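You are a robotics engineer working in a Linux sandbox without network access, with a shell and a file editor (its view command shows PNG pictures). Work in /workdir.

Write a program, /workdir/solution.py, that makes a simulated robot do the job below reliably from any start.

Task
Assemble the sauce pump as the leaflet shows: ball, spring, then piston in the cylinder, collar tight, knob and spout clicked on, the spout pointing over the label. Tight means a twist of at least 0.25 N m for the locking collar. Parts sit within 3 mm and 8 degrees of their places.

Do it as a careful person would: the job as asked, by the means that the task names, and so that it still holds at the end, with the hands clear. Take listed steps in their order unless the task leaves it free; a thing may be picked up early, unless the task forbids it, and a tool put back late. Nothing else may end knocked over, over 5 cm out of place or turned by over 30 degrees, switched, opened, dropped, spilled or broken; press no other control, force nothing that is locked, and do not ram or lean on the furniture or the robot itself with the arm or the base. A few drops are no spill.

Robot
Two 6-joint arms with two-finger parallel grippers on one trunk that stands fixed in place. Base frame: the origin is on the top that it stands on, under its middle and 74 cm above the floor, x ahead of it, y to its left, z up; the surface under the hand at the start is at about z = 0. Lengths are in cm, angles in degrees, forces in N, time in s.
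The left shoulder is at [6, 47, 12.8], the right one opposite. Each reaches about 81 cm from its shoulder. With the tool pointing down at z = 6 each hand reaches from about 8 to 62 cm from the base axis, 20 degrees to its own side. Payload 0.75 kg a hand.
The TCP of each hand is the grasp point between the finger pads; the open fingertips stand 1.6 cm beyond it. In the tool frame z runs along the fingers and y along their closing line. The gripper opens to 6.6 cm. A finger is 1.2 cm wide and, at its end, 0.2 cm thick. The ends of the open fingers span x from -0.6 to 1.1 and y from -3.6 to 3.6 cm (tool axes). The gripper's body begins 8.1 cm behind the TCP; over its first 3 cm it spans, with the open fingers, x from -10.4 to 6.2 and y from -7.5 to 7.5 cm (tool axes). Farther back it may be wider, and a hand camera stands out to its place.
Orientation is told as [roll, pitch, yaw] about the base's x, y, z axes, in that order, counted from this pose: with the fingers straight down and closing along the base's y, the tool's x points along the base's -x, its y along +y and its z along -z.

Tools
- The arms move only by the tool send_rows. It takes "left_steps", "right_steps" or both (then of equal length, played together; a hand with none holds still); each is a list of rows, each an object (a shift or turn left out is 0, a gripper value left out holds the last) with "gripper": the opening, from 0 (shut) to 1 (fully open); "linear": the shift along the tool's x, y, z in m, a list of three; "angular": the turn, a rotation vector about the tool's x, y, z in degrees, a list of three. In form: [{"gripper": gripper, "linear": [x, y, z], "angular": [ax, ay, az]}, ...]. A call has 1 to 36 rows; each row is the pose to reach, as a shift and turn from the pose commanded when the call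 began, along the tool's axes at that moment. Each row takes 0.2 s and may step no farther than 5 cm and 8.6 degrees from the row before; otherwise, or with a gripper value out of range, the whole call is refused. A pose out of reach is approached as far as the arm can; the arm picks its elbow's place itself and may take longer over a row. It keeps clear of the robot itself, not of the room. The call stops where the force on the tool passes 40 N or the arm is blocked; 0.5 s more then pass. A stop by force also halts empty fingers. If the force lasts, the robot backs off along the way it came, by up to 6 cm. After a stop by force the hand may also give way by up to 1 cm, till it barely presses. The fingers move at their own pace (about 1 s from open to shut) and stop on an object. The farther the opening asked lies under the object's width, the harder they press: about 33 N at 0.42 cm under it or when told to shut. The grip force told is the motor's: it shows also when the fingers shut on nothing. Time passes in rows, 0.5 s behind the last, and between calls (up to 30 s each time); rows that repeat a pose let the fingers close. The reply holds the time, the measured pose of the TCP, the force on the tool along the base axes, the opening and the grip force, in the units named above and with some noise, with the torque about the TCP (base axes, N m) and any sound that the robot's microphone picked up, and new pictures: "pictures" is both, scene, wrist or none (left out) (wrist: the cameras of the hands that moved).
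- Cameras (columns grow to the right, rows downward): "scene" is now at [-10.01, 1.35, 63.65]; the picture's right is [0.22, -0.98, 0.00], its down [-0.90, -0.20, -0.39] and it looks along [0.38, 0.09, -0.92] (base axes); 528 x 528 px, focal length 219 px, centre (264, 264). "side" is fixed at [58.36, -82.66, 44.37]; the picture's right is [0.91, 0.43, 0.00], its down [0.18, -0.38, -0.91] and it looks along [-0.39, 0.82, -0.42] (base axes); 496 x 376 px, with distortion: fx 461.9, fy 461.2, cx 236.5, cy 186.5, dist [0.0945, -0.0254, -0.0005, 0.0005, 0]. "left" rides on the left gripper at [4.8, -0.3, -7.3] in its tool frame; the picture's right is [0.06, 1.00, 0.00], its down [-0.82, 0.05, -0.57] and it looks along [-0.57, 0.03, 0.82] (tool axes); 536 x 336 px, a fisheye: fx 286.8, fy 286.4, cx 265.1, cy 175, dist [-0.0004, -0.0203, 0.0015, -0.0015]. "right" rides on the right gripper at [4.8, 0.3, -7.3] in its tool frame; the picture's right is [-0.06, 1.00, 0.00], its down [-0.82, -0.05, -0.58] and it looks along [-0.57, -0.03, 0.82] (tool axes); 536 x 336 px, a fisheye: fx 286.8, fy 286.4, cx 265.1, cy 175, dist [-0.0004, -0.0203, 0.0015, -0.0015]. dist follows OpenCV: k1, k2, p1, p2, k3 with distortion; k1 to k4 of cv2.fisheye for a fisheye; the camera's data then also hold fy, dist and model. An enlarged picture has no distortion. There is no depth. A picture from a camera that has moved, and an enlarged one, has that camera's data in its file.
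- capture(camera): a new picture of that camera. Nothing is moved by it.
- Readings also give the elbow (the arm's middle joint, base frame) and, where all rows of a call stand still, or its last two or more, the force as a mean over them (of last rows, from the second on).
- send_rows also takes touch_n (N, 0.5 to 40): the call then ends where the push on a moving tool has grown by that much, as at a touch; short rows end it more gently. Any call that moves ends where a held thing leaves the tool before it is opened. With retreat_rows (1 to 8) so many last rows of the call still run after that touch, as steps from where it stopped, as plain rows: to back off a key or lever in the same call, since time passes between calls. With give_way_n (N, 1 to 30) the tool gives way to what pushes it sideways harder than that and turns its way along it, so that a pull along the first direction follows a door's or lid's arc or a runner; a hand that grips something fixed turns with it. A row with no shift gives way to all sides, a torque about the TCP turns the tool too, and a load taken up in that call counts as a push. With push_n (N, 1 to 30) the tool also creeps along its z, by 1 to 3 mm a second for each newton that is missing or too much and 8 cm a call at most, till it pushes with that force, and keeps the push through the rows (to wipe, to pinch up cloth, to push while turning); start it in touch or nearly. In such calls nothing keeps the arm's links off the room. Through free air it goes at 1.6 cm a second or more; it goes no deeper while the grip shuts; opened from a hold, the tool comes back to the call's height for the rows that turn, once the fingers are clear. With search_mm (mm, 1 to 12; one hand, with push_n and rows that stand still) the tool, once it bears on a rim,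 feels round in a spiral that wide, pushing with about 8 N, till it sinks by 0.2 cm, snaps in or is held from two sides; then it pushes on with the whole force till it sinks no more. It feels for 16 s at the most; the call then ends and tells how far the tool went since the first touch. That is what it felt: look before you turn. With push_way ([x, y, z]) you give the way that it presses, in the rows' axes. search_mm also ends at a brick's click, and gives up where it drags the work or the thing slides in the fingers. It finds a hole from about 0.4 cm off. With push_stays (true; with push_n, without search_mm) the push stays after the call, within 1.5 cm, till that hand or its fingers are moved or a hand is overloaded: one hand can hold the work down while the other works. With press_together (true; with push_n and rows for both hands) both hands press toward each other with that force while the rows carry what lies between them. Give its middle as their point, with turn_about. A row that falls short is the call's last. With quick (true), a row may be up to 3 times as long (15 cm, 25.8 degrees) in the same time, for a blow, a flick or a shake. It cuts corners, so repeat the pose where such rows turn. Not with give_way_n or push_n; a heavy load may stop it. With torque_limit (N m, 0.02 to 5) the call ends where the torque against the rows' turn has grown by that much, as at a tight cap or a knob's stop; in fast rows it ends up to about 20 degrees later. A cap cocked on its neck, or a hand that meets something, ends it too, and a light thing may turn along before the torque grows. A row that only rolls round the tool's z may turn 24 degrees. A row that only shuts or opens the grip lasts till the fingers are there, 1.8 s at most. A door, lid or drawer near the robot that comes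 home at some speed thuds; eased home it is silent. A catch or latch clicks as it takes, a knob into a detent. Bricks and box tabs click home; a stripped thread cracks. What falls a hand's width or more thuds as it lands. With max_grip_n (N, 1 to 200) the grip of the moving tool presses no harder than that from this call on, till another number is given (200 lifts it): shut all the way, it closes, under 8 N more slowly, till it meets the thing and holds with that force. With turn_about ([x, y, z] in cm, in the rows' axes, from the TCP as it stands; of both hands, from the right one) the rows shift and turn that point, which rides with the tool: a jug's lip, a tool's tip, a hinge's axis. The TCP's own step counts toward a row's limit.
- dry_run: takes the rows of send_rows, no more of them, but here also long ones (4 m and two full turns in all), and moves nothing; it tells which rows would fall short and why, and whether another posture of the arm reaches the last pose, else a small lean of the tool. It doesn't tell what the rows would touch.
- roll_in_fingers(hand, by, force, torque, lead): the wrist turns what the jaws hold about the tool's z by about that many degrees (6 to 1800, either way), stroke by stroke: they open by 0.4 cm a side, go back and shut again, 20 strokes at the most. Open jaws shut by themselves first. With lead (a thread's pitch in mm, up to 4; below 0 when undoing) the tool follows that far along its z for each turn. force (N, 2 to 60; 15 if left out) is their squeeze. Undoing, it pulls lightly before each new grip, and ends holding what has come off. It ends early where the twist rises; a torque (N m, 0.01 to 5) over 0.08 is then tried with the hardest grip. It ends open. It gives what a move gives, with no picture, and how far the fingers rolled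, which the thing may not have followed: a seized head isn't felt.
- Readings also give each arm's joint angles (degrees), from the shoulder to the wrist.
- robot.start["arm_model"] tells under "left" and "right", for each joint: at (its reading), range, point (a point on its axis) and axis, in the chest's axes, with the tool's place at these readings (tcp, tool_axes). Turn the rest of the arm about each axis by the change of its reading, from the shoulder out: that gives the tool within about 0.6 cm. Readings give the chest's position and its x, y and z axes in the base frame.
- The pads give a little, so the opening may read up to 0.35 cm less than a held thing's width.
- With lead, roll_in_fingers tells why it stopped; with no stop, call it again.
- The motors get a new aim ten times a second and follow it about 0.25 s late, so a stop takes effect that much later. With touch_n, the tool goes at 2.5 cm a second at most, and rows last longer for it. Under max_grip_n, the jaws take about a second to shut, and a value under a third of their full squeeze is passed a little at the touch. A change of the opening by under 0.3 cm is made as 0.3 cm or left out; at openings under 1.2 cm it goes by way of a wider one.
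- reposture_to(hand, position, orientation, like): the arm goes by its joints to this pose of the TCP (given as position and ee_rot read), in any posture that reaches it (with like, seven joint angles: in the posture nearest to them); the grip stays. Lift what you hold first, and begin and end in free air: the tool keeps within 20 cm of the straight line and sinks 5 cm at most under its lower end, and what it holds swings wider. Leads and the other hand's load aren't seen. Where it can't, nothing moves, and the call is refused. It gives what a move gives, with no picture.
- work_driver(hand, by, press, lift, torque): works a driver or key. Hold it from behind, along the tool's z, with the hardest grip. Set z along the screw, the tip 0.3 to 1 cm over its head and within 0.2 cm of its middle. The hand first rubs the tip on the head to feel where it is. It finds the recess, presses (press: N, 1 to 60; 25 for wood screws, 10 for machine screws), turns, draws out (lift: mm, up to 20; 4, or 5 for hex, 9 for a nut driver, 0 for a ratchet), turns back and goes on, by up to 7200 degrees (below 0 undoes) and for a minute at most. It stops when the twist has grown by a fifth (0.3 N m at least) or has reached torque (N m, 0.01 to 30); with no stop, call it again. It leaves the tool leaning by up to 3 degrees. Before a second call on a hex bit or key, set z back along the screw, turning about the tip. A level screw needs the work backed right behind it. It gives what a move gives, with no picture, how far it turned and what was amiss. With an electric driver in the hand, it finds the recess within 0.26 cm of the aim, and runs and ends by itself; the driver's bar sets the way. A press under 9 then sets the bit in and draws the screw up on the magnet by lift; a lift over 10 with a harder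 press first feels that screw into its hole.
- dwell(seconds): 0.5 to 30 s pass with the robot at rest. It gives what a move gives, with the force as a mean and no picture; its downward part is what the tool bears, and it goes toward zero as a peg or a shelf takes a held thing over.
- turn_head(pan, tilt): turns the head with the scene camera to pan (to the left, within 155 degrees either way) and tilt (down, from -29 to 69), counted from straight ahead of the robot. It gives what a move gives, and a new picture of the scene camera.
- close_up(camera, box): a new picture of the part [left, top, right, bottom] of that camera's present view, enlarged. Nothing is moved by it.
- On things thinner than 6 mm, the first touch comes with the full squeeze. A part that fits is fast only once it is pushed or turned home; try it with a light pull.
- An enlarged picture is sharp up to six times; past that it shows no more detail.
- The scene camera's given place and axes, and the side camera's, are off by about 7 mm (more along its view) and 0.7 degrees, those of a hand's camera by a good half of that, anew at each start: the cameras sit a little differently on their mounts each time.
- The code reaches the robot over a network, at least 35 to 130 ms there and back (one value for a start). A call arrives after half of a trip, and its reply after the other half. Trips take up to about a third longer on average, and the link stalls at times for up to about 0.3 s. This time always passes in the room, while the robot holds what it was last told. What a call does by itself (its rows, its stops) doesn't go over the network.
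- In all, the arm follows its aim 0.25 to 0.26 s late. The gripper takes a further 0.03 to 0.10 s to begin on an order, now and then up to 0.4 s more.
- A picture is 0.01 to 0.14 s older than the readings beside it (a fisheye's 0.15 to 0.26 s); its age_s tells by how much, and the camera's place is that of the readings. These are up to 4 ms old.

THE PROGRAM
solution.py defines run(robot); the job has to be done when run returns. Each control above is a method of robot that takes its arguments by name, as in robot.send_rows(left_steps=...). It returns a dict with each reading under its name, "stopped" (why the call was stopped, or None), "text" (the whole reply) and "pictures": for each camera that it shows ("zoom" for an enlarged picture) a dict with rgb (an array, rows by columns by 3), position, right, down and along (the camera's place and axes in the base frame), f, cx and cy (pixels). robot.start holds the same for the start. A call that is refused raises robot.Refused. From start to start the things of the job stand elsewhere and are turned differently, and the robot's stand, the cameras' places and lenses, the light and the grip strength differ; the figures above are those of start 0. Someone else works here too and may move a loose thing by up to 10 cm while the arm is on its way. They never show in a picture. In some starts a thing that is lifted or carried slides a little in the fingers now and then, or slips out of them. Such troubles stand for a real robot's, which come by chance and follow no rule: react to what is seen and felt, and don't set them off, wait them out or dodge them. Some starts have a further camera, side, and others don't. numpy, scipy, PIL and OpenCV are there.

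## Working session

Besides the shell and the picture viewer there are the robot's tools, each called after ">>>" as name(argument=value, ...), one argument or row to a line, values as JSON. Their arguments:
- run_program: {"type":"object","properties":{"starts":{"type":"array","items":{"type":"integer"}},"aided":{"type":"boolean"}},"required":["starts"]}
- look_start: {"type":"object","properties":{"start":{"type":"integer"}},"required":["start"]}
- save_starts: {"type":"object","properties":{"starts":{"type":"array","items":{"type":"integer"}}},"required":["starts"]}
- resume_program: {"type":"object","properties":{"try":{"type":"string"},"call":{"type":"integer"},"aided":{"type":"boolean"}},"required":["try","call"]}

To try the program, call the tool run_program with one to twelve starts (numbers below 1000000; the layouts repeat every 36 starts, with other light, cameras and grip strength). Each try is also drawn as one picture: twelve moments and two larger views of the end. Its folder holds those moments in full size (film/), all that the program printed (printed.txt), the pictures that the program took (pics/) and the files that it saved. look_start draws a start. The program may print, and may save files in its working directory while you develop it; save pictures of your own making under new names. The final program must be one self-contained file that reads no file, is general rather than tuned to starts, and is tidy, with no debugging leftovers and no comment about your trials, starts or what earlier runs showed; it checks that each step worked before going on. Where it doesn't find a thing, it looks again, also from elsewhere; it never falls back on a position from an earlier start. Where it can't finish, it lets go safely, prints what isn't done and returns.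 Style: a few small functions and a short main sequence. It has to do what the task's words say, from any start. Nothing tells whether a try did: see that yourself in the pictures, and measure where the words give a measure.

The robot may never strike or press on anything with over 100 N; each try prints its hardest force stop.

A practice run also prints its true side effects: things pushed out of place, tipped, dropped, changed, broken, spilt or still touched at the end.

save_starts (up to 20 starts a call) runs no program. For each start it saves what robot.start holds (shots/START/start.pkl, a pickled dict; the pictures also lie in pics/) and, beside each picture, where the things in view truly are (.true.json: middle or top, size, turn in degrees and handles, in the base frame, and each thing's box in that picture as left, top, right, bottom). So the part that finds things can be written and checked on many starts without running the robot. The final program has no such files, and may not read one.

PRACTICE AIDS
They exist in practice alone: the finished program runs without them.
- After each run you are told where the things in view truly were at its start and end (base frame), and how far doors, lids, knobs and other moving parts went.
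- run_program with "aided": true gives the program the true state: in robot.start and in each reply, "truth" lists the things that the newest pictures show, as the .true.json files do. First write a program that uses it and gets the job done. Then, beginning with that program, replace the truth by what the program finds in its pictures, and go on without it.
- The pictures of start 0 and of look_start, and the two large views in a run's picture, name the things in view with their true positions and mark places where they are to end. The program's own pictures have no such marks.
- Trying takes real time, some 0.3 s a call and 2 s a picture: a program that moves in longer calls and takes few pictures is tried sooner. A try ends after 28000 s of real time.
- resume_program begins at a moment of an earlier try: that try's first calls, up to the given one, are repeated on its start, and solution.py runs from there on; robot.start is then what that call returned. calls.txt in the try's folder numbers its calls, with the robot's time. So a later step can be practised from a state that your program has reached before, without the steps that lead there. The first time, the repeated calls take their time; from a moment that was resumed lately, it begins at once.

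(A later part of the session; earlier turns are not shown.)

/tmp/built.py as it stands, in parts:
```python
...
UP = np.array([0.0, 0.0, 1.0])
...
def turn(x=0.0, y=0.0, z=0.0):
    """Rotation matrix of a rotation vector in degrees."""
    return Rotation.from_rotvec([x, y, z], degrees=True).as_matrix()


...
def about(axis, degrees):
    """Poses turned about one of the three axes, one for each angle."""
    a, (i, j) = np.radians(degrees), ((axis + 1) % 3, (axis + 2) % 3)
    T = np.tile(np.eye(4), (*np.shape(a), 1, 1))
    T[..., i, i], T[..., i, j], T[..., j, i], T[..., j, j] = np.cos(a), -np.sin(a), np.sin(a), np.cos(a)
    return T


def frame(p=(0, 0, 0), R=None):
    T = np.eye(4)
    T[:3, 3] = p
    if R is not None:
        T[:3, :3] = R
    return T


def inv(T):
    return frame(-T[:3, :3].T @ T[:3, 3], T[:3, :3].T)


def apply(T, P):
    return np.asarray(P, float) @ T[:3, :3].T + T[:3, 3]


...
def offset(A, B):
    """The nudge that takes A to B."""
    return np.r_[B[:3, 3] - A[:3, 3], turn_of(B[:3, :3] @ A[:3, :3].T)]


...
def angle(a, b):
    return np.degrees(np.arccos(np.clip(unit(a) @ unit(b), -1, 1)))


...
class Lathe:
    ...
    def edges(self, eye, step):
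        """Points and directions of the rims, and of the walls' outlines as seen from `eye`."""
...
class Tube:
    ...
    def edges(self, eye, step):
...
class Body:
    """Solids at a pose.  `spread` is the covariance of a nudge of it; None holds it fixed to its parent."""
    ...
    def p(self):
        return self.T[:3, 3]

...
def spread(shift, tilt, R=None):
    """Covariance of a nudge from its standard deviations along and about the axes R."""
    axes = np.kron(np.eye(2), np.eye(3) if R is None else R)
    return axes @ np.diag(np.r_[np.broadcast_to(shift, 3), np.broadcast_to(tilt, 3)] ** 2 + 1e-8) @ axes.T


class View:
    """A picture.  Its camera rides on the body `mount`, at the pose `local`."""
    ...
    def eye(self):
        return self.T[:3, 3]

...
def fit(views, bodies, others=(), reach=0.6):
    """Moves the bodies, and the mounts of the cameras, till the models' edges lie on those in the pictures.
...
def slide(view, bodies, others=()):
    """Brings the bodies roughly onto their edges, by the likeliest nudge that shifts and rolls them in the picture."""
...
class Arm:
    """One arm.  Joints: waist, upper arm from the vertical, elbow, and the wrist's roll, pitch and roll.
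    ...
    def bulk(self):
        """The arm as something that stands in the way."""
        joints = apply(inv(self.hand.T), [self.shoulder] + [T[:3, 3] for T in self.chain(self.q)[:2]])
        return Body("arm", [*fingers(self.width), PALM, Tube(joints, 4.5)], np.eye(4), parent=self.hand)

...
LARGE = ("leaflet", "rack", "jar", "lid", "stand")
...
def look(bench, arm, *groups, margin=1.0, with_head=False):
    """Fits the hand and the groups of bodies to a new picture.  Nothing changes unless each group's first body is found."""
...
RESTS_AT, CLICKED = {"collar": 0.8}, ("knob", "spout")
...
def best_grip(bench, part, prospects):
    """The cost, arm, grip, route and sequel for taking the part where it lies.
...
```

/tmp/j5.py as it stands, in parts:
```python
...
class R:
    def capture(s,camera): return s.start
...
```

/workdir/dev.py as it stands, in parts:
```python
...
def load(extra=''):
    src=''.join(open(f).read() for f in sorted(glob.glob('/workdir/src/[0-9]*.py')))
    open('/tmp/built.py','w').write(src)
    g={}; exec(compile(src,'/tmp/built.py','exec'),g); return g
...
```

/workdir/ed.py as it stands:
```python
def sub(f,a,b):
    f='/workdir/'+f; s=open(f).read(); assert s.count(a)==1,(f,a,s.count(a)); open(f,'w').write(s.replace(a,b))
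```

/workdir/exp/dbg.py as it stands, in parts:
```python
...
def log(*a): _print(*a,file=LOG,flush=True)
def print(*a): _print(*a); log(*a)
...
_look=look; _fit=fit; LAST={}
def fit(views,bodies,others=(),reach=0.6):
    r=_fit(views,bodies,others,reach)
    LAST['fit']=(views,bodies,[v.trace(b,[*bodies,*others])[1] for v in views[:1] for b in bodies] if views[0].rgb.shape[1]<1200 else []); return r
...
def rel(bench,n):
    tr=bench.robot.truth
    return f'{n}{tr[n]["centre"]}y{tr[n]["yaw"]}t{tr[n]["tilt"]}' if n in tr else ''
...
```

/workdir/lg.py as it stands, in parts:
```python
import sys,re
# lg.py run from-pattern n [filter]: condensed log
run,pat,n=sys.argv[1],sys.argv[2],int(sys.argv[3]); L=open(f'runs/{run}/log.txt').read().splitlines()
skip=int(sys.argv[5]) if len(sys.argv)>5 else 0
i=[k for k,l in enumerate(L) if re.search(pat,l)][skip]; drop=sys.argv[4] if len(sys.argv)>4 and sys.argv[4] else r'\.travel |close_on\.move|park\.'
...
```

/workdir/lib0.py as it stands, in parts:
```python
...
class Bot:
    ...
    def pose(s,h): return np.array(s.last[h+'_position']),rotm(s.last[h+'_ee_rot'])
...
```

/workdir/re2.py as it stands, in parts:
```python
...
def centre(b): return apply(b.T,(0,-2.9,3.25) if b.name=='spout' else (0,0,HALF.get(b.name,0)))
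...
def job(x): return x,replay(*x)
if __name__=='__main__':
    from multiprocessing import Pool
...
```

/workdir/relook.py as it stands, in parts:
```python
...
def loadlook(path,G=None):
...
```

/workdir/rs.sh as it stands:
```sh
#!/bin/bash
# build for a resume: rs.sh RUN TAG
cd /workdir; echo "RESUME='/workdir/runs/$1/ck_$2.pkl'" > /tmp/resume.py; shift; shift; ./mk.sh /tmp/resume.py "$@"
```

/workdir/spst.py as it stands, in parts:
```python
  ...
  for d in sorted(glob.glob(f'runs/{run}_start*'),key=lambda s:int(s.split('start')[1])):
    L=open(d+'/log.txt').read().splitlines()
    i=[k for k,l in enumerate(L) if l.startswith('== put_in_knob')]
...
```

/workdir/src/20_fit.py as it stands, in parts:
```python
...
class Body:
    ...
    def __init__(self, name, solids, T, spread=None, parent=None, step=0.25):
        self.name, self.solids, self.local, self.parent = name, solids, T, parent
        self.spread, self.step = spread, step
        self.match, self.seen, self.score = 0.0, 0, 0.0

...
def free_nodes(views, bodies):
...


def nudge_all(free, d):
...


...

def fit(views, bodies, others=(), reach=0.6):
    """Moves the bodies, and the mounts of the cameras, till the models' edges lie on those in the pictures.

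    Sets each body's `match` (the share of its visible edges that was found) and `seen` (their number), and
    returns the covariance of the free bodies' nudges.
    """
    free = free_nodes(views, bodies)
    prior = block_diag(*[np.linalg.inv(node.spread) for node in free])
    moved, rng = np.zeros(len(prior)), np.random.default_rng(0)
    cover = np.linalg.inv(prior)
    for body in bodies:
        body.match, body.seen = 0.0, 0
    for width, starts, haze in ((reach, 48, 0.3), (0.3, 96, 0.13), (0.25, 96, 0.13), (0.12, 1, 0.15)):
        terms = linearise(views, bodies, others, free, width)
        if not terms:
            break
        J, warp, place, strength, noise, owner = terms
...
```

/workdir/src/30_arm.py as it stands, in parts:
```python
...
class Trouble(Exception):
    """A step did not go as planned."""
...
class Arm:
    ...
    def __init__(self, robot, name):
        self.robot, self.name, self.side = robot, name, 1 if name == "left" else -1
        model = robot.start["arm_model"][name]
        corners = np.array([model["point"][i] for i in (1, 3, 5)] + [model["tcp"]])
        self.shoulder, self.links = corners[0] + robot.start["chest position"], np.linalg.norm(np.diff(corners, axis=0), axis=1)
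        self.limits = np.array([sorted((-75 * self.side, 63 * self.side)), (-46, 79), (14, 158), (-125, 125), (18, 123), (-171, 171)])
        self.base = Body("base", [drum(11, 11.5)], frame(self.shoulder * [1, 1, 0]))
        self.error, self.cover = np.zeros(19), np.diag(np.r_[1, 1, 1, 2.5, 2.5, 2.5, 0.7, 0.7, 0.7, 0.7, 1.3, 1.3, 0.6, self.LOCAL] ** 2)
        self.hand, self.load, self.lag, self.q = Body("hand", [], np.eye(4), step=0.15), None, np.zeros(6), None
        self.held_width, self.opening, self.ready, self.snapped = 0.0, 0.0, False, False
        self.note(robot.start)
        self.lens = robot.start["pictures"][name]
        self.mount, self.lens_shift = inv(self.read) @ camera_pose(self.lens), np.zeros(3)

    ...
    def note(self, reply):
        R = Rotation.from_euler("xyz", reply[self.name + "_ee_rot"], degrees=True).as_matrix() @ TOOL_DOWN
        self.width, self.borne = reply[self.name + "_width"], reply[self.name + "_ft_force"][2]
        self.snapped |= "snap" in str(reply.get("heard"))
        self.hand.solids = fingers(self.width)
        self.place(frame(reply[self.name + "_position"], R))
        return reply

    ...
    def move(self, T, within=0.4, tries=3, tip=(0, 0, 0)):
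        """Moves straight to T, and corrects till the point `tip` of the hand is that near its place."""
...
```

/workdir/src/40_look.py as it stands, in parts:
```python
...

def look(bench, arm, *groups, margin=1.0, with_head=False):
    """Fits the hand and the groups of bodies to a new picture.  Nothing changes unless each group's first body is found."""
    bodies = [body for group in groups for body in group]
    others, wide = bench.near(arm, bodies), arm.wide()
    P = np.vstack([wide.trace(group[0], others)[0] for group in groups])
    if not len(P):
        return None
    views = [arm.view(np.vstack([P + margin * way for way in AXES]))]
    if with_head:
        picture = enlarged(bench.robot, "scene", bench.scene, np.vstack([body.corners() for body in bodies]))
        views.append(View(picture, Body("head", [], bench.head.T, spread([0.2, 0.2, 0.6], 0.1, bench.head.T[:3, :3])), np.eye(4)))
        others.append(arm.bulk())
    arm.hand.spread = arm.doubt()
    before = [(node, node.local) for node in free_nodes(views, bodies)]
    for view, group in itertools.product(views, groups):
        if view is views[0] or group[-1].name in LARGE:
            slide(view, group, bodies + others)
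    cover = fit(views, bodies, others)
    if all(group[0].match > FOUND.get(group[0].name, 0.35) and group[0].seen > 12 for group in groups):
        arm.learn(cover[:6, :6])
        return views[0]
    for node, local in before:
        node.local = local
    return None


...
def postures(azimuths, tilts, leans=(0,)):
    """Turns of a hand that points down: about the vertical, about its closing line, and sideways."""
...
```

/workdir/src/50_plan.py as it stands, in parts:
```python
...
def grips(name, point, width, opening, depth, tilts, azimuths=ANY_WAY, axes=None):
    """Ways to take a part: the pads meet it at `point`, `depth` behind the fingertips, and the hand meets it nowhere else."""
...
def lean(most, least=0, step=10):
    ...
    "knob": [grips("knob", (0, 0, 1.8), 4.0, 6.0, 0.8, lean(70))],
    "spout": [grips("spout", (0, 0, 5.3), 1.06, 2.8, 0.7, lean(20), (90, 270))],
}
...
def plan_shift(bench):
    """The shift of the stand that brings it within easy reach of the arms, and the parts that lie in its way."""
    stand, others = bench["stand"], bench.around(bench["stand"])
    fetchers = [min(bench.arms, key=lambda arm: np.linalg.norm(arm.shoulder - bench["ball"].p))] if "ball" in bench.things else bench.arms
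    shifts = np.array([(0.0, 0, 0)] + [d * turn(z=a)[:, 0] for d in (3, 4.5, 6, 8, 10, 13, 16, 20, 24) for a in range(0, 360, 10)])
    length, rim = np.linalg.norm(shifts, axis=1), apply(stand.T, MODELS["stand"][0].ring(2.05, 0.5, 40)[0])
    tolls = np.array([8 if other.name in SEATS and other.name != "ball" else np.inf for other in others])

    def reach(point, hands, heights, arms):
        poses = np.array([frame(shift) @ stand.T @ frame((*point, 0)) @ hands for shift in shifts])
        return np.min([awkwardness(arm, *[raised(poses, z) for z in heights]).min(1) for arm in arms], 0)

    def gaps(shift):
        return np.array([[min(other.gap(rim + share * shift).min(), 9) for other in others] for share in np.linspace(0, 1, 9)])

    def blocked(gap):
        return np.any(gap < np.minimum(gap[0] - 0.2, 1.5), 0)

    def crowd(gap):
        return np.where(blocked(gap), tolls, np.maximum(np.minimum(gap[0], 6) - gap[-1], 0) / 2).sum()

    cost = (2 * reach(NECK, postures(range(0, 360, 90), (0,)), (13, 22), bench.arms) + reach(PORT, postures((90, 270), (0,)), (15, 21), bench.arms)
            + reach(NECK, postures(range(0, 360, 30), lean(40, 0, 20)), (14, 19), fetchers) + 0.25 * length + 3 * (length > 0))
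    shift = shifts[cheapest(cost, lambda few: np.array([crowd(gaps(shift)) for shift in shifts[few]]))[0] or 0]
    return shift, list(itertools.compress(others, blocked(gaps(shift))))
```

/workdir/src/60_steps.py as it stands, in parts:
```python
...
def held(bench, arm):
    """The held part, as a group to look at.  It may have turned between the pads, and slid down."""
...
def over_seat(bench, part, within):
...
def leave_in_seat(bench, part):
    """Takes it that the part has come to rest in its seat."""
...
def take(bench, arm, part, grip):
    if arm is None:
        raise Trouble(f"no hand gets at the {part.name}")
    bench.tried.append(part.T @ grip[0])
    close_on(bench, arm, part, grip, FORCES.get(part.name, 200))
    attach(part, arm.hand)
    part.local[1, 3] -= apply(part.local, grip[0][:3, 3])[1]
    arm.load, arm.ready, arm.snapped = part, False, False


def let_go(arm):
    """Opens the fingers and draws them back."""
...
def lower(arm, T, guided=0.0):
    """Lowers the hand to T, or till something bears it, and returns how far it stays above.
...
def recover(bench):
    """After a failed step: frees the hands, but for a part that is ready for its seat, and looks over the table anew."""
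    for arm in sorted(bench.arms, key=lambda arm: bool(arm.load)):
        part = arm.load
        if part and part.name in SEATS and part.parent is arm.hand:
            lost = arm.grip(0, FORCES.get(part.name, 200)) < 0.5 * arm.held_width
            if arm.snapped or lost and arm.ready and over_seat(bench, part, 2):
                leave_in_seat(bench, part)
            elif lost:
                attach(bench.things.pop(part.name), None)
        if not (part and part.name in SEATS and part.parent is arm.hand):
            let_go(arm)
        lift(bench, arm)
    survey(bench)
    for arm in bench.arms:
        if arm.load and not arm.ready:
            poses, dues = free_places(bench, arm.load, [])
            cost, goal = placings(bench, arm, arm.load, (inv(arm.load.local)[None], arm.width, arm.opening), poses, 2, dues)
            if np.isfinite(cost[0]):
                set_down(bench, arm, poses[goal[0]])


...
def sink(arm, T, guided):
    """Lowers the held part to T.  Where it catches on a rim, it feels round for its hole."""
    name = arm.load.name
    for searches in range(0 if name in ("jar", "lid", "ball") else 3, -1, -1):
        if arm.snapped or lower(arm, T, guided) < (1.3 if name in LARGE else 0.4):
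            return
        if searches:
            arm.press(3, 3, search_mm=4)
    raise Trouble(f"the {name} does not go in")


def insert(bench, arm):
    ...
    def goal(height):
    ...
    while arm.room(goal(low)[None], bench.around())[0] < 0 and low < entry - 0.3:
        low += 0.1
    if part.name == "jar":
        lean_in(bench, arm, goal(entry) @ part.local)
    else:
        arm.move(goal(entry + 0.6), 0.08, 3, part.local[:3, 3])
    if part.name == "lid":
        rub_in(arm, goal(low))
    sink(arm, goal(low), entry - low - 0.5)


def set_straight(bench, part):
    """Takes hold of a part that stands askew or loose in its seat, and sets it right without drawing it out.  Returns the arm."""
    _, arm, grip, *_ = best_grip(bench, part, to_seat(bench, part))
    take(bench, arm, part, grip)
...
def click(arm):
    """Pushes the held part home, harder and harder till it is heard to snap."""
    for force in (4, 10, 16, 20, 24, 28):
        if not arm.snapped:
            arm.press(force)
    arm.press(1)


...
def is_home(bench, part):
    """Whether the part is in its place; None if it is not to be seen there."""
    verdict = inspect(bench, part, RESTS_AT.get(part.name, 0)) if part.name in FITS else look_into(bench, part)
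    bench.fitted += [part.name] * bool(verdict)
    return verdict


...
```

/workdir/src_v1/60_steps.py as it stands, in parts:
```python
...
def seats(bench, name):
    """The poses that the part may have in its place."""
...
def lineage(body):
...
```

```bash
cd /workdir && cat relook.py | head -30; cat > re3.py <<'E'
from re2 import *
import re
def square(part):
    point,normal=apply(part.local,(0,0,5.3)),part.local[:3,0]*np.sign(part.local[1,0])
    part.local=frame(point*[1,0,1],turn(*np.degrees(np.cross(normal,(0,1,0)))))@frame(-point)@part.local
def rep(hp,var,start=None):
    view,groups,bodies,others,d=loadlook(hp.replace('head','look')); h=pickle.load(open(hp,'rb')); pic=dict(h['pic']); pic['rgb']=cv2.imdecode(pic['rgb'],1)
    part=next(b for b in bodies if b.parent is view.mount); hosts=[b for b in bodies if b is not part]
    hv=View(pic,Body('head',[],h['head'],spread([0.2,0.2,0.6],0.1,h['head'][:3,:3])),np.eye(4))
    a=Arm.__new__(Arm); a.hand=view.mount; a.q=h['q']; a.width=d['pre']['hands'][d['arm']][1]; a.shoulder=np.array([6,47 if d['arm']=='left' else -47,12.8]); a.links=LINKS
    others=others+[a.bulk()]; views=[view,hv]; al=bodies+others
    if start is not None: part.local=start
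    if var!='F':
        square(part); lever=np.eye(6); lever[:3,3:]=np.radians(np.cross(np.eye(3),part.p-apply(a.hand.T,(0.2,0,1))).T)
        part.spread=lever@(spread([0.2,0.04,0.2],[0.7,3,0.7],a.hand.T[:3,:3])+spread(0.3*UP,0))@lever.T
    for v,g in itertools.product(views,groups):
        if v is view or g[-1].name in LARGE or var=='H': slide(v,g,al)
    fit(views,bodies,others)
    tr=d['truth']; e=(centre(part)-tr[part.name]['centre'])-(centre(hosts[0])-tr[hosts[0].name]['centre'])
    e=hosts[0].T[:3,:3].T@e
    return part.local,f'{part.match:.2f}{e.round(1)}t{angle(part.T[:3,2],UP)-tr[part.name]["tilt"]:.0f}'
def job(dd):
    L=open(dd+'/log.txt').read(); ks=[int(k) for k in re.findall(r' look(\d+) #\d+ insert \w \w+.*spout:',L)][:2]
    if len(ks)<2: return ''
    loc=pickle.load(open(f'{dd}/look{ks[0]:03d}.pkl','rb'))['pre']['things']['spout'][0]; o=dd[5:]+(' T' if loc[0,1]<0 else ' A')+f'{np.degrees(loc[0,2]):.0f}'
    if loc[0,1]<0: return ''
    for var in 'FPH':
        T,a=rep(f'{dd}/head{ks[0]:03d}.pkl',var); T,b=rep(f'{dd}/head{ks[1]:03d}.pkl',var,T); o+=f'\n   {var} {a} {b}'
    return o+'\n'
if __name__=='__main__':
    from multiprocessing import Pool
    np.set_printoptions(suppress=True)
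    print(*Pool(2).map(job,sorted(glob.glob('runs/04[145]_start*'))),sep='')
E
OMP_NUM_THREADS=1 python3 re3.py
```

```text
from dev import *
import dev
def loadlook(path,G=None):
    G=G or vars(dev)
    d=pickle.load(open(path,'rb')); pre=d['pre']; pic=dict(d['pic']); pic['rgb']=cv2.imdecode(pic['rgb'],1)
    B=G['Body']; hands={n:B('hand',G['fingers'](w),T.copy(),step=0.15) for n,(T,w,_) in pre['hands'].items()}
    things={n:B(n,G['MODELS'][n],T.copy(),sp,step=st) for n,(T,sp,par,st) in pre['things'].items()}
    lu={**things,**hands,None:None}
    for n,(T,sp,par,st) in pre['things'].items(): things[n].parent=lu[par]
    hand=hands[d['arm']]; hand.spread=d['doubt']
    view=G['View'](pic,hand,d['local']); groups=[[things[n] for n in g] for g in d['groups']]
    bodies=[b for g in groups for b in g]; P=np.vstack([b.corners() for b in bodies])
    others=[hand]+[t for t in things.values() if t.gap(P).min()<10]
    return view,groups,bodies,others,d
def redo(path,G=None,jit=None):
    G=G or vars(dev)
    view,groups,bodies,others,d=loadlook(path,G)
    if jit is not None: view.mount.T=nudged(view.mount.T,np.linalg.cholesky(view.mount.spread)@jit)
    for g in groups: G['slide'](view,g,others)
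    G['fit']([view],bodies,others)
    return view,bodies,others,d
def reheld(view,bodies,G=None):
    G=G or vars(dev)
    class A: pass
    for b in bodies:
        if b.parent is view.mount: a=A(); a.load=b; a.hand=view.mount; G['held'](a)
041_start5 A-19
   F 0.64[ 0.  0. -0.]t-1 0.67[-0.   0.1 -0.1]t-1
   P 0.64[-0.  0. -0.]t-1 0.68[-0.   0.1 -0.1]t-0
   H 0.64[-0.  0. -0.]t-1 0.68[-0.   0.1 -0.1]t-0
044_start19 A-0
   F 0.34[-0.2 -0.3  0.4]t4 0.39[-0.2 -0.4  0.2]t-6
   P 0.36[-0.  -0.3 -0.2]t3 0.46[-0.   0.1 -0.4]t-0
   H 0.36[ 0.  -0.3 -0.2]t3 0.46[-0.   0.1 -0.4]t-0
044_start21 A10
   F 0.62[ 0.3 -0.  -0.2]t2 0.61[-0.1  0.2 -0. ]t-9
   P 0.24[ 0.5 -0.2 -0.1]t-2 0.28[ 0.3 -0.  -0.4]t-0
   H 0.24[ 0.5 -0.2 -0.1]t-2 0.28[ 0.3 -0.  -0.4]t-0
044_start22 A-10
   F 0.72[-0.1  0.  -0. ]t1 0.71[-0.1  0.1 -0. ]t-1
   P 0.72[-0.1  0.  -0. ]t1 0.71[-0.1  0.1 -0. ]t-1
   H 0.71[-0.  0. -0.]t1 0.71[-0.1  0.1 -0. ]t-1
044_start29 A-10
   F 0.66[ 0.1  0.  -0.2]t1 0.67[ 0.   0.  -0.1]t-0
   P 0.67[ 0.1  0.  -0.2]t1 0.67[ 0.   0.  -0.1]t-0
   H 0.67[ 0.1  0.  -0.2]t1 0.67[ 0.   0.  -0.1]t-0
045_start23 A10
   F 0.61[-0.1 -0.  -0.2]t-1 0.61[-0.1  0.  -0.1]t1
   P 0.61[-0.1 -0.  -0.1]t-1 0.62[-0.1  0.  -0.1]t0
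   H 0.34[ 0.  -0.3  1.1]t-0 0.35[-0.1 -0.1  1.4]t2
045_start28 A10
   F 0.50[ 0.1 -0.1 -0.2]t-1 0.54[ 0.  -0.  -0.2]t-0
   P 0.50[ 0.1 -0.1 -0.2]t-1 0.54[ 0.  -0.  -0.2]t-0
   H 0.50[ 0.1 -0.1 -0.2]t-1 0.54[ 0.  -0.  -0.2]t-0
045_start31 A10
   F 0.60[ 0.1  0.  -0.1]t-1 0.57[ 0.   0.1 -0.1]t0
   P 0.61[ 0.1  0.1 -0.1]t-1 0.57[ 0.   0.1 -0.1]t0
   H 0.61[ 0.1  0.1 -0.1]t-1 0.57[ 0.   0.1 -0.1]t0
045_start32 A-20
   F 0.72[-0.1  0.  -0.1]t-1 0.76[-0.   0.  -0.2]t0
   P 0.72[-0.1  0.  -0.2]t-1 0.76[-0.  -0.  -0.2]t0
   H 0.72[-0.1  0.  -0.2]t-1 0.76[-0.  -0.  -0.2]t0
045_start33 A10
   F 0.39[ 0.4 -0.   0. ]t3 0.45[ 0.4  0.1 -0.1]t-0
   P 0.46[-0.2  0.  -0.1]t-1 0.58[-0.1  0.1 -0.1]t0
   H 0.46[-0.2  0.  -0.1]t-0 0.59[-0.1  0.1 -0.1]t0
045_start35 A-10
   F 0.60[0.  0.2 0. ]t-0 0.62[ 0.1  0.  -0.2]t-0
   P 0.40[-0.1  0.5  0.2]t-2 0.38[-0.1  0.6  0.2]t4
   H 0.40[-0.1  0.5  0.2]t-1 0.39[-0.1  0.6  0.2]t4
```

```bash
cd /workdir && cat dev.py | head -12; cat > e_.py <<'E'
from ed import sub
sub('src/20_fit.py','''def fit(views, bodies, others=(), reach=0.6):
    """Moves the bodies, and the mounts of the cameras, till the models' edges lie on those in the pictures.

    Sets each body's `match` (the share of its visible edges that was found) and `seen` (their number), and
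    returns the covariance of the free bodies' nudges.
    """''','''def fit(views, bodies, others=(), reach=0.6, moved=0):
    """Moves the bodies, and the mounts of the cameras, till the models' edges lie on those in the pictures.

    `moved` tells how far they have been nudged off their likeliest poses already.  Sets each body's `match` (the share
    of its visible edges that was found) and `seen` (their number), and returns the covariance of the free bodies' nudges.
    """''')
sub('src/20_fit.py','moved, rng = np.zeros(len(prior)), np.random.default_rng(0)','moved, rng = moved + np.zeros(len(prior)), np.random.default_rng(0)')
E
python3 e_.py; cat > re4.py <<'E'
from re2 import *
import re,time
def load(lp):
    view,groups,bodies,others,d=loadlook(lp); views=[view]; hp=lp.replace('/look','/head')
    if os.path.exists(hp):
        h=pickle.load(open(hp,'rb')); pic=dict(h['pic']); pic['rgb']=cv2.imdecode(pic['rgb'],1)
        views.append(View(pic,Body('head',[],h['head'],spread([0.2,0.2,0.6],0.1,h['head'][:3,:3])),np.eye(4)))
        a=Arm.__new__(Arm); a.hand=view.mount; a.q=h['q']; a.width=d['pre']['hands'][d['arm']][1]; a.shoulder=np.array([6,47 if d['arm']=='left' else -47,12.8]); a.links=LINKS
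        others=others+[a.bulk()]
    sp=next(b for b in bodies if b.name=='spout')
    if sp.parent is not None and sp.parent.name=='hand' and sp.parent is not view.mount:
        sp.parent.spread=d['pre']['hands']['left' if d['arm']=='right' else 'right'][2]; others.append(sp.parent)
    return views,groups,bodies,others,d,sp
def rep(lp,N=12,K=1.5):
    views,groups,bodies,others,d,sp=load(lp); free=free_nodes(views,bodies); before=[n.local for n in free]; rng=np.random.default_rng(0); R=[]; P0=None
    root=np.linalg.cholesky(block_diag(*[n.spread for n in free]))
    for k in range(N):
        for n,l in zip(free,before): n.local=l
        T0=inv(views[0].T)@sp.T
        j=root@rng.standard_normal(len(root))*K*(k>0)*np.repeat([n.name in('spout',) or n is sp.parent and n.name=='hand' and n is not views[0].mount for n in free],6)
        nudge_all(free,j)
        for v,g in itertools.product(views,groups):
            if v is views[0] or g[-1].name in LARGE: slide(v,g,bodies+others)
        fit(views,bodies,others,moved=j)
        R.append((sp.match,sp.seen,offset(T0,inv(views[0].T)@sp.T),inv(views[0].T)@sp.T))
    b=max(range(N),key=lambda k:R[k][0]); dd=offset(R[0][3],R[b][3]); close=sum(np.linalg.norm(offset(r[3],R[b][3])[:3])<0.25 for r in R)
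    return R[0][0],R[b][0],f'{R[0][0]:.2f}/{R[0][1]}->{R[b][0]:.2f}/{R[b][1]} n{close} d{np.linalg.norm(dd[:3]):.1f},{np.linalg.norm(dd[3:]):.0f} from prior {np.linalg.norm(R[b][2][:3]):.1f},{np.linalg.norm(R[b][2][3:]):.0f}',np.linalg.norm(dd[:3])
def job(x):
    try: return x,rep(x[0])
    except Exception as e: return x,(0,0,repr(e),9)
if __name__=='__main__':
    from multiprocessing import Pool
    J=[]
    for dd in sorted(glob.glob(sys.argv[1])):
        for m in re.finditer(r' look(\d+) #\d+ (\w+) \w \w+.*spout:([\d.]+)',open(dd+'/log.txt').read()):
            if float(m[3])<float(sys.argv[2]): J.append((f'{dd}/look{int(m[1]):03d}.pkl',m[2]))
    print(len(J)); t=time.time(); same=[]
    for x,(a,b,s,dist) in Pool(2).imap(job,J):
        if b-a>0.05 or dist>0.25: print(x[0][5:-4].replace('_start',' ').replace('/look',' '),x[1],s)
        else: same.append(f'{x[1][:3]}{b:.2f}')
    print('same',*sorted(same),time.time()-t)
E
OMP_NUM_THREADS=1 python3 re4.py 'runs/04[45]_start*' 0.56
```

```text
import glob,pickle,json,sys,os
def load(extra=''):
    src=''.join(open(f).read() for f in sorted(glob.glob('/workdir/src/[0-9]*.py')))
    open('/tmp/built.py','w').write(src)
    g={}; exec(compile(src,'/tmp/built.py','exec'),g); return g
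globals().update({k:v for k,v in load().items() if not k.startswith('__')})
from PIL import Image
NAMES={'sauce pump stand':'stand','sauce jar':'jar','pump lid':'lid','pump cylinder':'cylinder','valve ball':'ball','pump spring':'spring','pump piston':'piston','locking collar':'collar','plunger knob':'knob','pump spout':'spout','leaflet':'leaflet'}
def camT(pic):
    R=np.column_stack([pic['right'],pic['down'],pic['along']]); u,s,vt=np.linalg.svd(R)
    return frame(pic['position'],u@vt)
def fitted(view,bodies,others=(),size=320,step=None,margin=0.08):
95
044 12 056 insert 0.45/208->0.57/223 n4 d0.6,2 from prior 0.1,2
044 12 057 insert 0.38/200->0.44/206 n1 d0.6,5 from prior 0.5,3
044 15 054 close_on KeyError('hand')
044 15 055 close_on KeyError('hand')
044 16 053 set_down 0.42/86->0.45/83 n1 d0.7,8 from prior 0.3,7
044 19 068 insert 0.34/287->0.39/307 n5 d0.8,9 from prior 0.3,1
044 19 069 insert 0.39/256->0.46/295 n1 d0.8,8 from prior 0.8,8
045 24 056 insert 0.46/250->0.62/236 n9 d0.1,4 from prior 0.1,1
045 25 054 close_on KeyError('hand')
045 26 060 insert 0.24/257->0.71/188 n4 d1.8,4 from prior 0.1,0
045 26 061 insert 0.33/235->0.69/193 n3 d1.0,6 from prior 0.1,0
045 26 062 insert 0.39/228->0.45/182 n1 d1.4,10 from prior 0.3,4
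045 26 063 inspect 0.22/201->0.25/206 n3 d1.0,4 from prior 0.6,1
045 26 064 inspect 0.21/145->0.30/153 n4 d0.2,19 from prior 0.3,18
045 26 065 inspect 0.18/176->0.20/171 n5 d0.3,2 from prior 0.2,5
045 26 066 inspect 0.23/169->0.32/163 n1 d1.5,25 from prior 0.4,28
045 26 072 hand_over 0.38/145->0.45/143 n2 d1.2,21 from prior 0.6,19
045 26 073 close_on KeyError('hand')
045 26 074 close_on KeyError('hand')
045 26 075 insert 0.35/248->0.61/197 n3 d1.8,10 from prior 0.3,3
045 26 076 insert 0.25/224->0.39/219 n2 d1.7,11 from prior 1.1,5
045 26 077 insert 0.30/222->0.52/155 n1 d3.3,21 from prior 2.0,15
045 26 078 set_down 0.35/115->0.46/105 n4 d0.9,7 from prior 0.9,4
045 27 060 inspect 0.31/209->0.34/205 n2 d0.5,1 from prior 0.3,4
045 27 061 inspect 0.22/131->0.32/158 n2 d0.4,22 from prior 0.4,20
045 27 062 inspect 0.13/215->0.20/194 n1 d0.8,24 from prior 0.9,20
045 27 064 close_on 0.30/127->0.39/153 n2 d0.5,5 from prior 0.7,4
045 27 065 inspect 0.18/194->0.30/180 n1 d1.0,9 from prior 0.6,7
045 27 066 inspect 0.33/123->0.48/99 n1 d0.4,18 from prior 1.0,22
045 30 054 close_on KeyError('hand')
045 30 055 close_on KeyError('hand')
045 33 061 insert 0.44/233->0.58/233 n6 d0.1,9 from prior 0.3,10
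045 33 068 inspect 0.41/193->0.60/214 n9 d0.1,11 from prior 0.4,8
045 34 053 close_on KeyError('hand')
045 34 054 close_on KeyError('hand')
045 34 055 insert 0.41/267->0.57/240 n2 d1.0,4 from prior 0.2,2
045 34 056 insert 0.49/213->0.62/167 n3 d0.9,4 from prior 1.1,5
045 34 057 inspect 0.14/190->0.21/216 n2 d0.5,3 from prior 0.6,1
045 34 058 inspect 0.30/145->0.31/163 n3 d0.7,21 from prior 1.5,8
045 34 059 inspect 0.18/215->0.20/204 n4 d0.6,5 from prior 0.8,4
045 34 060 inspect 0.28/150->0.33/154 n1 d1.3,15 from prior 1.8,21
same clo0.36 clo0.37 clo0.39 clo0.39 clo0.41 clo0.41 clo0.43 clo0.43 clo0.44 clo0.44 clo0.44 clo0.44 clo0.46 clo0.46 clo0.46 clo0.47 clo0.47 clo0.47 clo0.47 clo0.47 clo0.47 clo0.48 clo0.48 clo0.48 clo0.48 clo0.49 clo0.49 clo0.49 clo0.50 clo0.50 clo0.50 clo0.50 clo0.51 clo0.51 clo0.51 clo0.51 clo0.51 clo0.52 clo0.52 clo0.52 clo0.53 clo0.53 clo0.53 clo0.56 ins0.38 ins0.38 ins0.39 ins0.40 ins0.50 ins0.50 ins0.51 ins0.52 set0.51 set0.52 98.55546355247498
```

```bash
cd /workdir && cp -r src /tmp/src_bak10 && grep -n "snapped" src/*.py exp/dbg.py | cut -c1-140; cat > e_.py <<'E'
from ed import sub
sub('src/40_look.py','''def look(bench, arm, *groups, margin=1.0, with_head=False):''','''def fit_from(guess, views, groups, others, before):
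    """Fits the groups to the views, from the poses `before`.  Each further guess starts with the spout somewhat off its pose."""
    bodies, free, rng = sum(groups, []), list(before), np.random.default_rng(guess)
    for node in free:
        node.local = before[node]
    jolt = np.hstack([1.5 * (guess > 1 and node.name == "spout") * np.linalg.cholesky(node.spread) @ rng.standard_normal(6) for node in free])
    nudge_all(free, jolt)
    for view, group in itertools.product(views, groups):
        if group[-1].name in LARGE or view is views[0] and guess % 2 == 0:
            slide(view, group, bodies + others)
    return fit(views, bodies, others, moved=jolt)


def look(bench, arm, *groups, margin=1.0, with_head=False):''')
sub('src/40_look.py','''    bodies = [body for group in groups for body in group]
    others, wide''','''    bodies = sum(groups, [])
    others, wide''')
sub('src/40_look.py','''    before = [(node, node.local) for node in free_nodes(views, bodies)]
    for view, group in itertools.product(views, groups):
        if view is views[0] or group[-1].name in LARGE:
            slide(view, group, bodies + others)
    cover = fit(views, bodies, others)
''','''    before, matches = {node: node.local for node in free_nodes(views, bodies)}, [0]
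    if bench.things.get("spout") in bodies:  # Its thin, shiny tube is easily taken for other edges.
        matches = [(fit_from(guess, views, groups, others, before), bench["spout"].match)[1] for guess in range(14)]
    cover = fit_from(int(np.argmax(matches)), views, groups, others, before)
''')
sub('src/40_look.py','for node, local in before:\n        node.local = local\n    return None','for node in before:\n        node.local = before[node]\n    return None')
sub('src/20_fit.py','self.match, self.seen, self.score = 0.0, 0, 0.0','self.match, self.seen, self.score, self.snapped = 0.0, 0, 0.0, False')
sub('src/30_arm.py','self.held_width, self.opening, self.ready, self.snapped = 0.0, 0.0, False, False','self.held_width, self.opening, self.ready = 0.0, 0.0, False')
sub('src/30_arm.py','''        self.snapped |= "snap" in str(reply.get("heard"))
''','''        if self.load and any(sound in str(reply.get("heard")) for sound in ("snap", "pop")):
            self.load.snapped = reply["heard"].rfind("snap") > reply["heard"].rfind("pop")
''')
sub('src/50_plan.py','''    "spout": [grips("spout", (0, 0, 5.3), 1.06, 2.8, 0.7, lean(20), (90, 270))],''','''    "spout": [grips("spout", (0, 0, 5.3), 1.06, 2.8, 0.7, (-10, 0, 10, 20), (270,))],''')
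sub('src/50_plan.py','postures((90, 270), (0,)), (15, 21)','postures((270,), (0,)), (15, 21)')
sub('src/60_steps.py','arm.load, arm.ready, arm.snapped = part, False, False','arm.load, arm.ready = part, False')
sub('src/60_steps.py','if arm.snapped or lost and','if part.snapped or lost and')
sub('src/60_steps.py','if arm.snapped or lower(','if arm.load.snapped or lower(')
sub('src/60_steps.py','        if not arm.snapped:','        if not arm.load.snapped:')
E
python3 e_.py; grep -h "heard" runs/04[45]*/log.txt | sed 's/.*heard/heard/' | sort | uniq -c; cat src/45_survey.py | sed -n '60,121p'; OMP_NUM_THREADS=1 timeout 570 python3 feas.py | sed 's/|.*spo/| spo/'
```

```text
src/30_arm.py:63:        self.held_width, self.opening, self.ready, self.snapped = 0.0, 0.0, False, False
src/30_arm.py:174:        self.snapped |= "snap" in str(reply.get("heard"))
src/60_steps.py:61:    arm.load, arm.ready, arm.snapped = part, False, False
src/60_steps.py:154:            if arm.snapped or lost and arm.ready and over_seat(bench, part, 2):
src/60_steps.py:205:        if arm.snapped or lower(arm, T, guided) < (1.3 if name in LARGE else 0.4):
src/60_steps.py:264:        if not arm.snapped:
      1 heard': 'pop'}
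     45 heard': 'snap'}
     14 heard': 'thud'}

def level_head(bench, finder):
    """Corrects the head camera's pose, so that the things found so far stand flat on the table."""
    things, bench.head.spread = list(bench.things.values()), spread(0.9, 0.7)
    for body in things:
        body.spread = spread([1, 1, 0.04], [0.2, 0.2, 2])
    fit([finder.view], things)
    for body in things:
        body.spread = ON_TABLE
    bench.head.spread = None
    return Finder(finder.view, finder.known)


def seek(bench, name):
    """Looks for a thing with the hands' cameras: behind what hides the table from the head, then all over it."""
    behind = [body.p * [1, 1, 0] + 10 * unit((body.p - bench.head.p) * [1, 1, 0]) for body in bench.around() if body.name in ("stand", "jar")]
    for site in behind + [np.array([x, y, 0.0]) for y in (-40, -15, 15, 40) for x in (18, 45)]:
        arm = approach(bench, [arm for arm in bench.arms if not arm.load], site, slanted(0, 15, 30), 30)
        if arm:
            view = arm.view(site + 20 * AXES)
            found = locate(bench, Finder(view, [*bench.around(), arm.hand]), name, False)
            if found.score > SURE:
                return settle(bench, found)
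    raise Trouble(f"the {name} is not to be found")


def look_all_round(bench, part):
    """Finds the pose of a thing that may lean or hang on another, by pictures from above and from four sides."""
    finders, others, fits = [], bench.around(part), []
    for sides in (slanted(0, 15), *[slanted(35, 45, azimuths=range(a - 30, a + 31, 15)) for a in range(0, 360, 90)]):
        arm = approach(bench, bench.arms, part.middle, sides)
        if arm:
            view = arm.view(part.middle + 11 * AXES)
            view.mount = Body("hand", arm.hand.solids, arm.hand.T, arm.doubt())
            finders.append(Finder(view, [*others, view.mount]))
    if len(finders) < 2:
        return
    views, mounts = [finder.view for finder in finders], [finder.view.mount.T for finder in finders]
    for T, bonus in ((part.T, 0.05), (carve(finders, part), 0)):
        body = thing(part.name, T)
        for view, mount in zip(views, mounts):
            view.mount.T = mount
        for tilt in (10, 6, 4):
            body.spread = spread(0.3, tilt)
            fit(views, [body], others)
        fits.append((body.match + bonus, body.T))
    T = max(fits, key=lambda pair: pair[0])[1]
    lowest = apply(T, part.hull())[:, 2].min()
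    part.T, part.spread = raised(T, -lowest * (lowest < 0.5)), spread(0.3, 3)


def examine(bench, name):
    """The thing.  If it is missing it is sought, and if it may not lie flat it is looked at closely."""
    if name not in bench.things:
        survey(bench)
    if name not in bench.things:
        seek(bench, name)
    part = bench[name]
    touches = min(other.gap(apply(part.T, part.hull())).min() for other in bench.around(part)) < 0.5
    if part.parent is None and (part.spread[3, 3] > 1 or name == "spout" and (touches or bench.failures)):
        look_all_round(bench, part)
    return part
{'jar': [22, 22, 22, 22], 'lid': [312], 'cylinder': [456, 336], 'ball': [360], 'spring': [456, 432], 'piston': [456, 432], 'collar': [360, 432], 'knob': [360, 432], 'spout': [4, 508, 162, 272, 255, 18, 24]}
 0 st[ 37. -12.] shift[0. 0.]  | spo r30w2t3t>l12w2t13h>(0,0) 8s
 1 st[29. -4.] shift[0. 0.]  | spo r35w2t23t>l13w2t3h>(0,0) 9s
 2 st[19. -5.] shift[6. 0.]  | spo r19w1t8h>(0,0) 4s
 3 st[27. -7.] shift[0. 0.]  | spo r31w1t22t>l12w2t13h>(0,0) 8s
 4 st[ 12. -26.] shift[ 3. -1.]  | spo r30w2t3t>l12w2t3h>(0,0) 8s
 5 st[22.  5.] shift[3. 1.]  | spo r22w1t47h>(0,0) 4s
 6 st[23. 10.] shift[0. 0.]  | spo r14w2t13h>(0,0) 4s
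 7 st[20. -3.] shift[0. 0.]  | spo r19w2t17h>(0,0) 4s
 8 st[ 19. -10.] shift[0. 0.]  | 4s
 9 st[22. -1.] shift[0. 0.]  | spo r12w2t3h>(0,0) 4s
10 st[ 17. -20.] shift[0. 0.]  | spo l14w2t13h>(0,0) 3s
11 st[30. -7.] shift[0. 0.]  | spo r36w1t7t>l12w2t13h>(0,0) 9s
12 st[19. -4.] shift[0. 0.]  | spo r14w2t13h>(0,0) 4s
13 st[15.  1.] shift[7. 4.]  | spo r16w2t7h>(1,0) 4s
14 st[18. -8.] shift[0. 0.]  | spo r31w2t3t>l13w2t13h>(0,0) 8s
15 st[18. -1.] shift[3. 0.]  | spo r21w1t8h>(0,0) 4s
16 st[ 37. -11.] shift[0. 0.]  | spo r38w1t10t>l14w2t3h>(0,0) 8s
17 st[35. -9.] shift[0. 0.]  | spo r39w1t36t>l12w2t3h>(0,0) 9s
18 st[15.  1.] shift[ 4. 12.] [lid 1] | spo r14w2t3h>(1,0) 4s
19 st[48.  2.] shift[-10.   8.] [knob 2] | spo r13w2t3h>(0,0) 5s
20 st[25. -6.] shift[0. 0.]  | spo r19w1t7h>(0,0) 4s
21 st[21. 31.] shift[  3. -16.] [jar 0] | spo r15w1t8h>(0,0) 3s
22 st[24. 12.] shift[0. 0.]  | spo r19w1t8h>(0,0) 3s
23 st[29.  9.] shift[0. 0.]  | spo r14w2t13h>(0,0) 4s
24 st[20. -3.] shift[0. 0.]  | spo r12w2t3h>(0,0) 4s
25 st[22.  8.] shift[0. 0.]  | spo r17w2t3h>(0,0) 4s
26 st[27. 12.] shift[0. 0.]  | spo r18w1t7h>(0,0) 3s
27 st[19. 26.] shift[ 1. -8.]  | spo r13w2t3h>(0,0) 3s
28 st[35. 10.] shift[0. 0.]  | spo r14w2t13h>(0,0) 4s
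29 st[24. -0.] shift[0. 0.]  | spo r41w1t45t>l13w2t3h>(0,0) 11s
30 st[24. -2.] shift[0. 0.]  | spo r18w2t3h>(0,0) 4s
31 st[17. -7.] shift[6. 1.]  | spo r32w1t22t>l12w2t13h>(0,0) 9s
32 st[22. -7.] shift[0. 0.]  | spo r31w2t7t>l12w2t13h>(0,0) 9s
33 st[ 36. -12.] shift[0. 0.]  | spo r31w2t3t>l12w2t13h>(0,0) 9s
34 st[23.  2.] shift[0. 0.]  | spo r13w2t13h>(0,0) 4s
35 st[42.  9.] shift[-3.  3.]  | spo r14w2t13h>(0,0) 3s
```

```bash
cd /workdir && cat > e_.py <<'E'
from ed import sub
sub('src/30_arm.py','''        if self.load and any(sound in str(reply.get("heard")) for sound in ("snap", "pop")):
            self.load.snapped = reply["heard"].rfind("snap") > reply["heard"].rfind("pop")
''','''        if self.load:
            heard = str(reply.get("heard"))
            self.load.snapped = "snap" in heard or self.load.snapped and "pop" not in heard
''')
sub('src/60_steps.py','''    sink(arm, goal(low), entry - low - 0.5)
''','''    sink(arm, goal(low), entry - low - 0.5)
    if part.name == "spout" and not part.snapped:
        if not look(bench, arm, held(bench, arm) + lineage(guide), with_head=True) or not over_seat(bench, part, 0.35):
            raise Trouble("the spout has missed its port")
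        arm.move(goal(part.p[2] - seats(bench, "spout")[0][2, 3]), 0.8, 2, part.local[:3, 3])
''')
sub('src/60_steps.py','''    bench.fitted += [part.name] * bool(verdict)
''','''    if part.name in CLICKED and not part.snapped:
        verdict = verdict and bench.failures > 2
    bench.fitted += [part.name] * bool(verdict)
''')
sub('exp/dbg.py','def fit(views,bodies,others=(),reach=0.6):\n    r=_fit(views,bodies,others,reach)','def fit(views,bodies,others=(),reach=0.6,moved=0):\n    r=_fit(views,bodies,others,reach,moved)')
E
python3 e_.py; cat > exp/turn_test.py <<'E'

_put=put_in
def put_in(bench,name):
    _put(bench,name)
    part=bench['spout']; way=grips("spout",(0,-4,5.9),1.06,2.8,0.7,lean(20),(90,270))
    _,arm,grip,*_=best_grip(bench,part,[(a,way,np.zeros(len(way[0])),'seat',way[0]) for a in bench.arms])
    take(bench,arm,part,grip); local=part.local; T0=part.T
    for a in (5,10,15,8,0):
        arm.move(T0@about(2,a)@inv(local),0.1,2); bench.robot.capture(camera='scene'); log('TURN',a,rel(bench,'spout'),rel(bench,'lid'),rel(bench,'stand'))
    leave_in_seat(bench,part); let_go(arm); bench.robot.capture(camera='scene'); log('TURN',rel(bench,'spout'),rel(bench,'lid'))
E
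./rs.sh 045_start33 put_in_knob exp/turn_test.py
```

```text
(no output)
```

>>> resume_program(
  try="045_start33",
  call=567,
  aided=true,
)

```text
start 33: the program ran to its end; ended at 1067 s after 142 calls; force stops 0; side effects: none; picture: runs/046_start33/film.png
truly, at the start (base frame, cm): sauce pump stand middle [36.1, -12.1, 4.3], turned 66.0 degrees; sauce jar middle [42.0, 15.8, 4.3], turned 13.0 degrees; pump lid middle [14.4, 4.9, 1.6], turned -18.0 degrees; pump cylinder middle [20.9, -35.5, 5.4], turned -74.0 degrees; valve ball middle [28.5, -28.0, 2.8], turned -90.0 degrees; pump spring middle [18.7, -6.4, 2.4], turned 44.0 degrees; pump piston middle [24.9, -42.5, 3.9], turned -45.0 degrees; locking collar middle [20.6, 40.5, 1.4], turned -23.0 degrees; plunger knob middle [56.6, 19.4, 1.4], turned -146.0 degrees; pump spout middle [35.6, -32.7, 0.9], turned -148.0 degrees; leaflet middle [58.3, -26.5, 13.3], turned -84.0 degrees
truly, at the end (base frame, cm): sauce pump stand middle [36.1, -12.1, 4.3], turned 66.0 degrees; sauce jar middle [36.0, -12.2, 5.7], turned 66.0 degrees; pump lid middle [35.9, -12.3, 10.9], turned 66.0 degrees; pump cylinder middle [34.2, -11.5, 8.2], turned -69.0 degrees; valve ball middle [34.2, -11.5, 4.0], turned -68.0 degrees; pump spring middle [34.3, -11.6, 7.6], turned -50.0 degrees; pump piston middle [34.2, -11.5, 13.9], turned 124.0 degrees; locking collar middle [34.2, -11.5, 12.8], turned -102.0 degrees; plunger knob middle [34.2, -11.4, 18.1], turned 131.0 degrees; pump spout middle [41.9, -15.0, 13.5], turned 65.0 degrees
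The pump is assembled.
```

```bash
cd /workdir && python3 lg.py 046_start33 "insert . ok.*spout" 60 '\.travel |close_on\.move|park\.|lift\.|let_go|grip|insert\.lower|sink' | cut -c1-170
```

```text
 look8 #85 insert r ok hand[.06 .07 -.02] lid:.66/275[.61 .51 .07]t0/0 jar:.73/31[.55 .69 .03]t0/0 stand:.50/246[.61 .55 -.03]t0/0 spout:.49/320[.51 .44 -.02]t1/0
 #86 r insert.move rows2 miss[.18 .1 -.03] p[40.26 -13.3 19.9] F[16.3, 14.0, 5.1] w.99
 #87 r insert.move miss[-.08 .05 -.02] p[40. -13.35 19.41] F[17.0, 13.8, 4.7] w.99
 look9 #92 insert r ok hand[.03 -.01 -.16] spout:.58/233[.57 .5 -.16]t1/1 lid:.68/238[.63 .53 .08]t0/0 jar:.70/22[.55 .69 .05]t0/0 stand:.51/224[.62 .59 -.02]t0/0
 #93 r insert.move miss[-.07 .02 .06] p[39.96 -13.34 18.] F[15.7, 13.2, 4.6] w.99
 #94 r insert.move miss[-.15 -.08 .08] p[39.87 -13.44 18.02] F[-13.0, -10.3, -6.2] w.99
 #95 r insert.move miss[-.1 .04 .1] p[39.93 -13.33 18.05] F[-11.5, -9.4, -4.7] w.99
 look10 #102 insert r ok hand[-.05 -.01 0.] spout:.58/208[.45 .55 -.13]t0/1 lid:.76/226[.65 .48 .18]t0/0 jar:.69/15[.57 .62 .04]t0/0 stand:.51/224[.64 .53 -.02]t0/0
 #103 r press {'push_n': 4} moved[-.04 .06 -.01] z16.23 F[6.4, 5.3, 10.4] Mz.07 w.99
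 #104 r press {'push_n': 10} moved[.03 .06 -.04] z16.19 F[9.0, 6.5, 15.1] Mz.03 w.99
 ! 105 send_rows {'heard': 'snap'}
 #105 r press {'push_n': 16} moved[.01 -.11 -.5] z15.69 F[7.9, 5.4, 19.8] Mz.03 w.97
 #106 r press {'push_n': 1} moved[-.06 -.03 -.01] z15.68 F[-4.8, -6.9, 3.9] Mz.03 w.97
 look11 #111 inspect r ok hand[.16 -.01 .29] spout:.66/183[.64 .53 -.16]t1/0 lid:.75/63[.58 .53 .07]t0/0 jar:.50/5[.64 .63 .03]t0/0 stand:.74/7[.62 .54 -.03]t0/0
 inspect spout True [.01 .05 0.] .7 spout[41.8, -15.0, 13.5]y65.0t0
 look12 #114 close_on r ok hand[0. .02 -.3] spout:.67/118[.66 .41 -.13]t0/0 lid:.88/46[.63 .41 .08]t0/0 stand:.98/13[.68 .46 -.02]t0/0
 look13 #116 close_on r ok hand[.07 -.05 .05] spout:.69/96[.65 .39 -.17]t1/0 lid:.96/38[.59 .43 .08]t0/0 stand:.94/8[.65 .47 -.02]t0/0
 ! 123 send_rows {'heard': 'pop'}
 #123 r put_in.move rows2 miss[-.09 -.12 -.06] p[43.71 -14.95 17.08] F[-10.2, -10.1, -.3] w.97
 #124 r put_in.move miss[-.03 .04 -.05] p[43.76 -14.79 17.09] F[-13.2, -13.7, .9] w.97
TURN 5 spout[41.9, -14.7, 13.5]y71.0t0 lid[35.9, -12.3, 10.9]y66.0t0 stand[36.1, -12.1, 4.3]y66.0t0
 #126 r put_in.move rows2 miss[.04 .04 -.06] p[43.94 -14.45 17.09] F[-12.5, -10.7, -.2] w.97
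TURN 10 spout[42.0, -14.5, 13.4]y75.0t1 lid[35.9, -12.3, 10.9]y66.0t0 stand[36.1, -12.1, 4.3]y66.0t0
 #128 r put_in.move rows2 miss[.11 .09 -.08] p[44.09 -14.03 17.07] F[-3.6, -4.3, .0] w.97
 #129 r put_in.move miss[.12 .11 .03] p[44.1 -14.01 17.18] F[8.8, 7.5, -.2] w.97
TURN 15 spout[42.1, -14.2, 13.5]y80.0t2 lid[35.9, -12.3, 10.9]y66.0t0 stand[36.1, -12.1, 4.3]y66.0t0
 #131 r put_in.move rows2 miss[.04 0. .01] p[43.91 -14.62 17.15] F[16.1, 14.4, 5.2] w.97
TURN 8 spout[42.0, -14.6, 13.5]y73.0t2 lid[35.9, -12.3, 10.9]y66.0t0 stand[36.1, -12.1, 4.3]y66.0t0
 #133 r put_in.move rows3 miss[.01 -.06 .01] p[43.66 -15.22 17.15] F[16.2, 14.9, 3.7] w.97
TURN 0 spout[41.8, -15.0, 13.5]y65.0t1 lid[35.9, -12.3, 10.9]y66.0t0 stand[36.1, -12.1, 4.3]y66.0t0
TURN spout[41.9, -15.0, 13.5]y65.0t4 lid[35.9, -12.3, 10.9]y66.0t0
== put_in_spout True call 137 pics 23 clock 1054.9 cpu 53 spout[41.9, -15.0, 13.5]y65.0t4
== rest True call 141 pics 23 clock 1066.6 cpu 53
The pump is assembled.
FINAL lid[-.3 .1 0.]y0t0 cylinder[-.2 .2 0.]y-0t0 ball[-.2 .2 0.]y-0t0 spring[-.3 0. 0.]y-0t1 piston[-.2 .2 0.]y0t1 collar[-.2 .2 0.]y-0t0 knob[-.1 .2 0.]y0t1 spout[-.3 0
```

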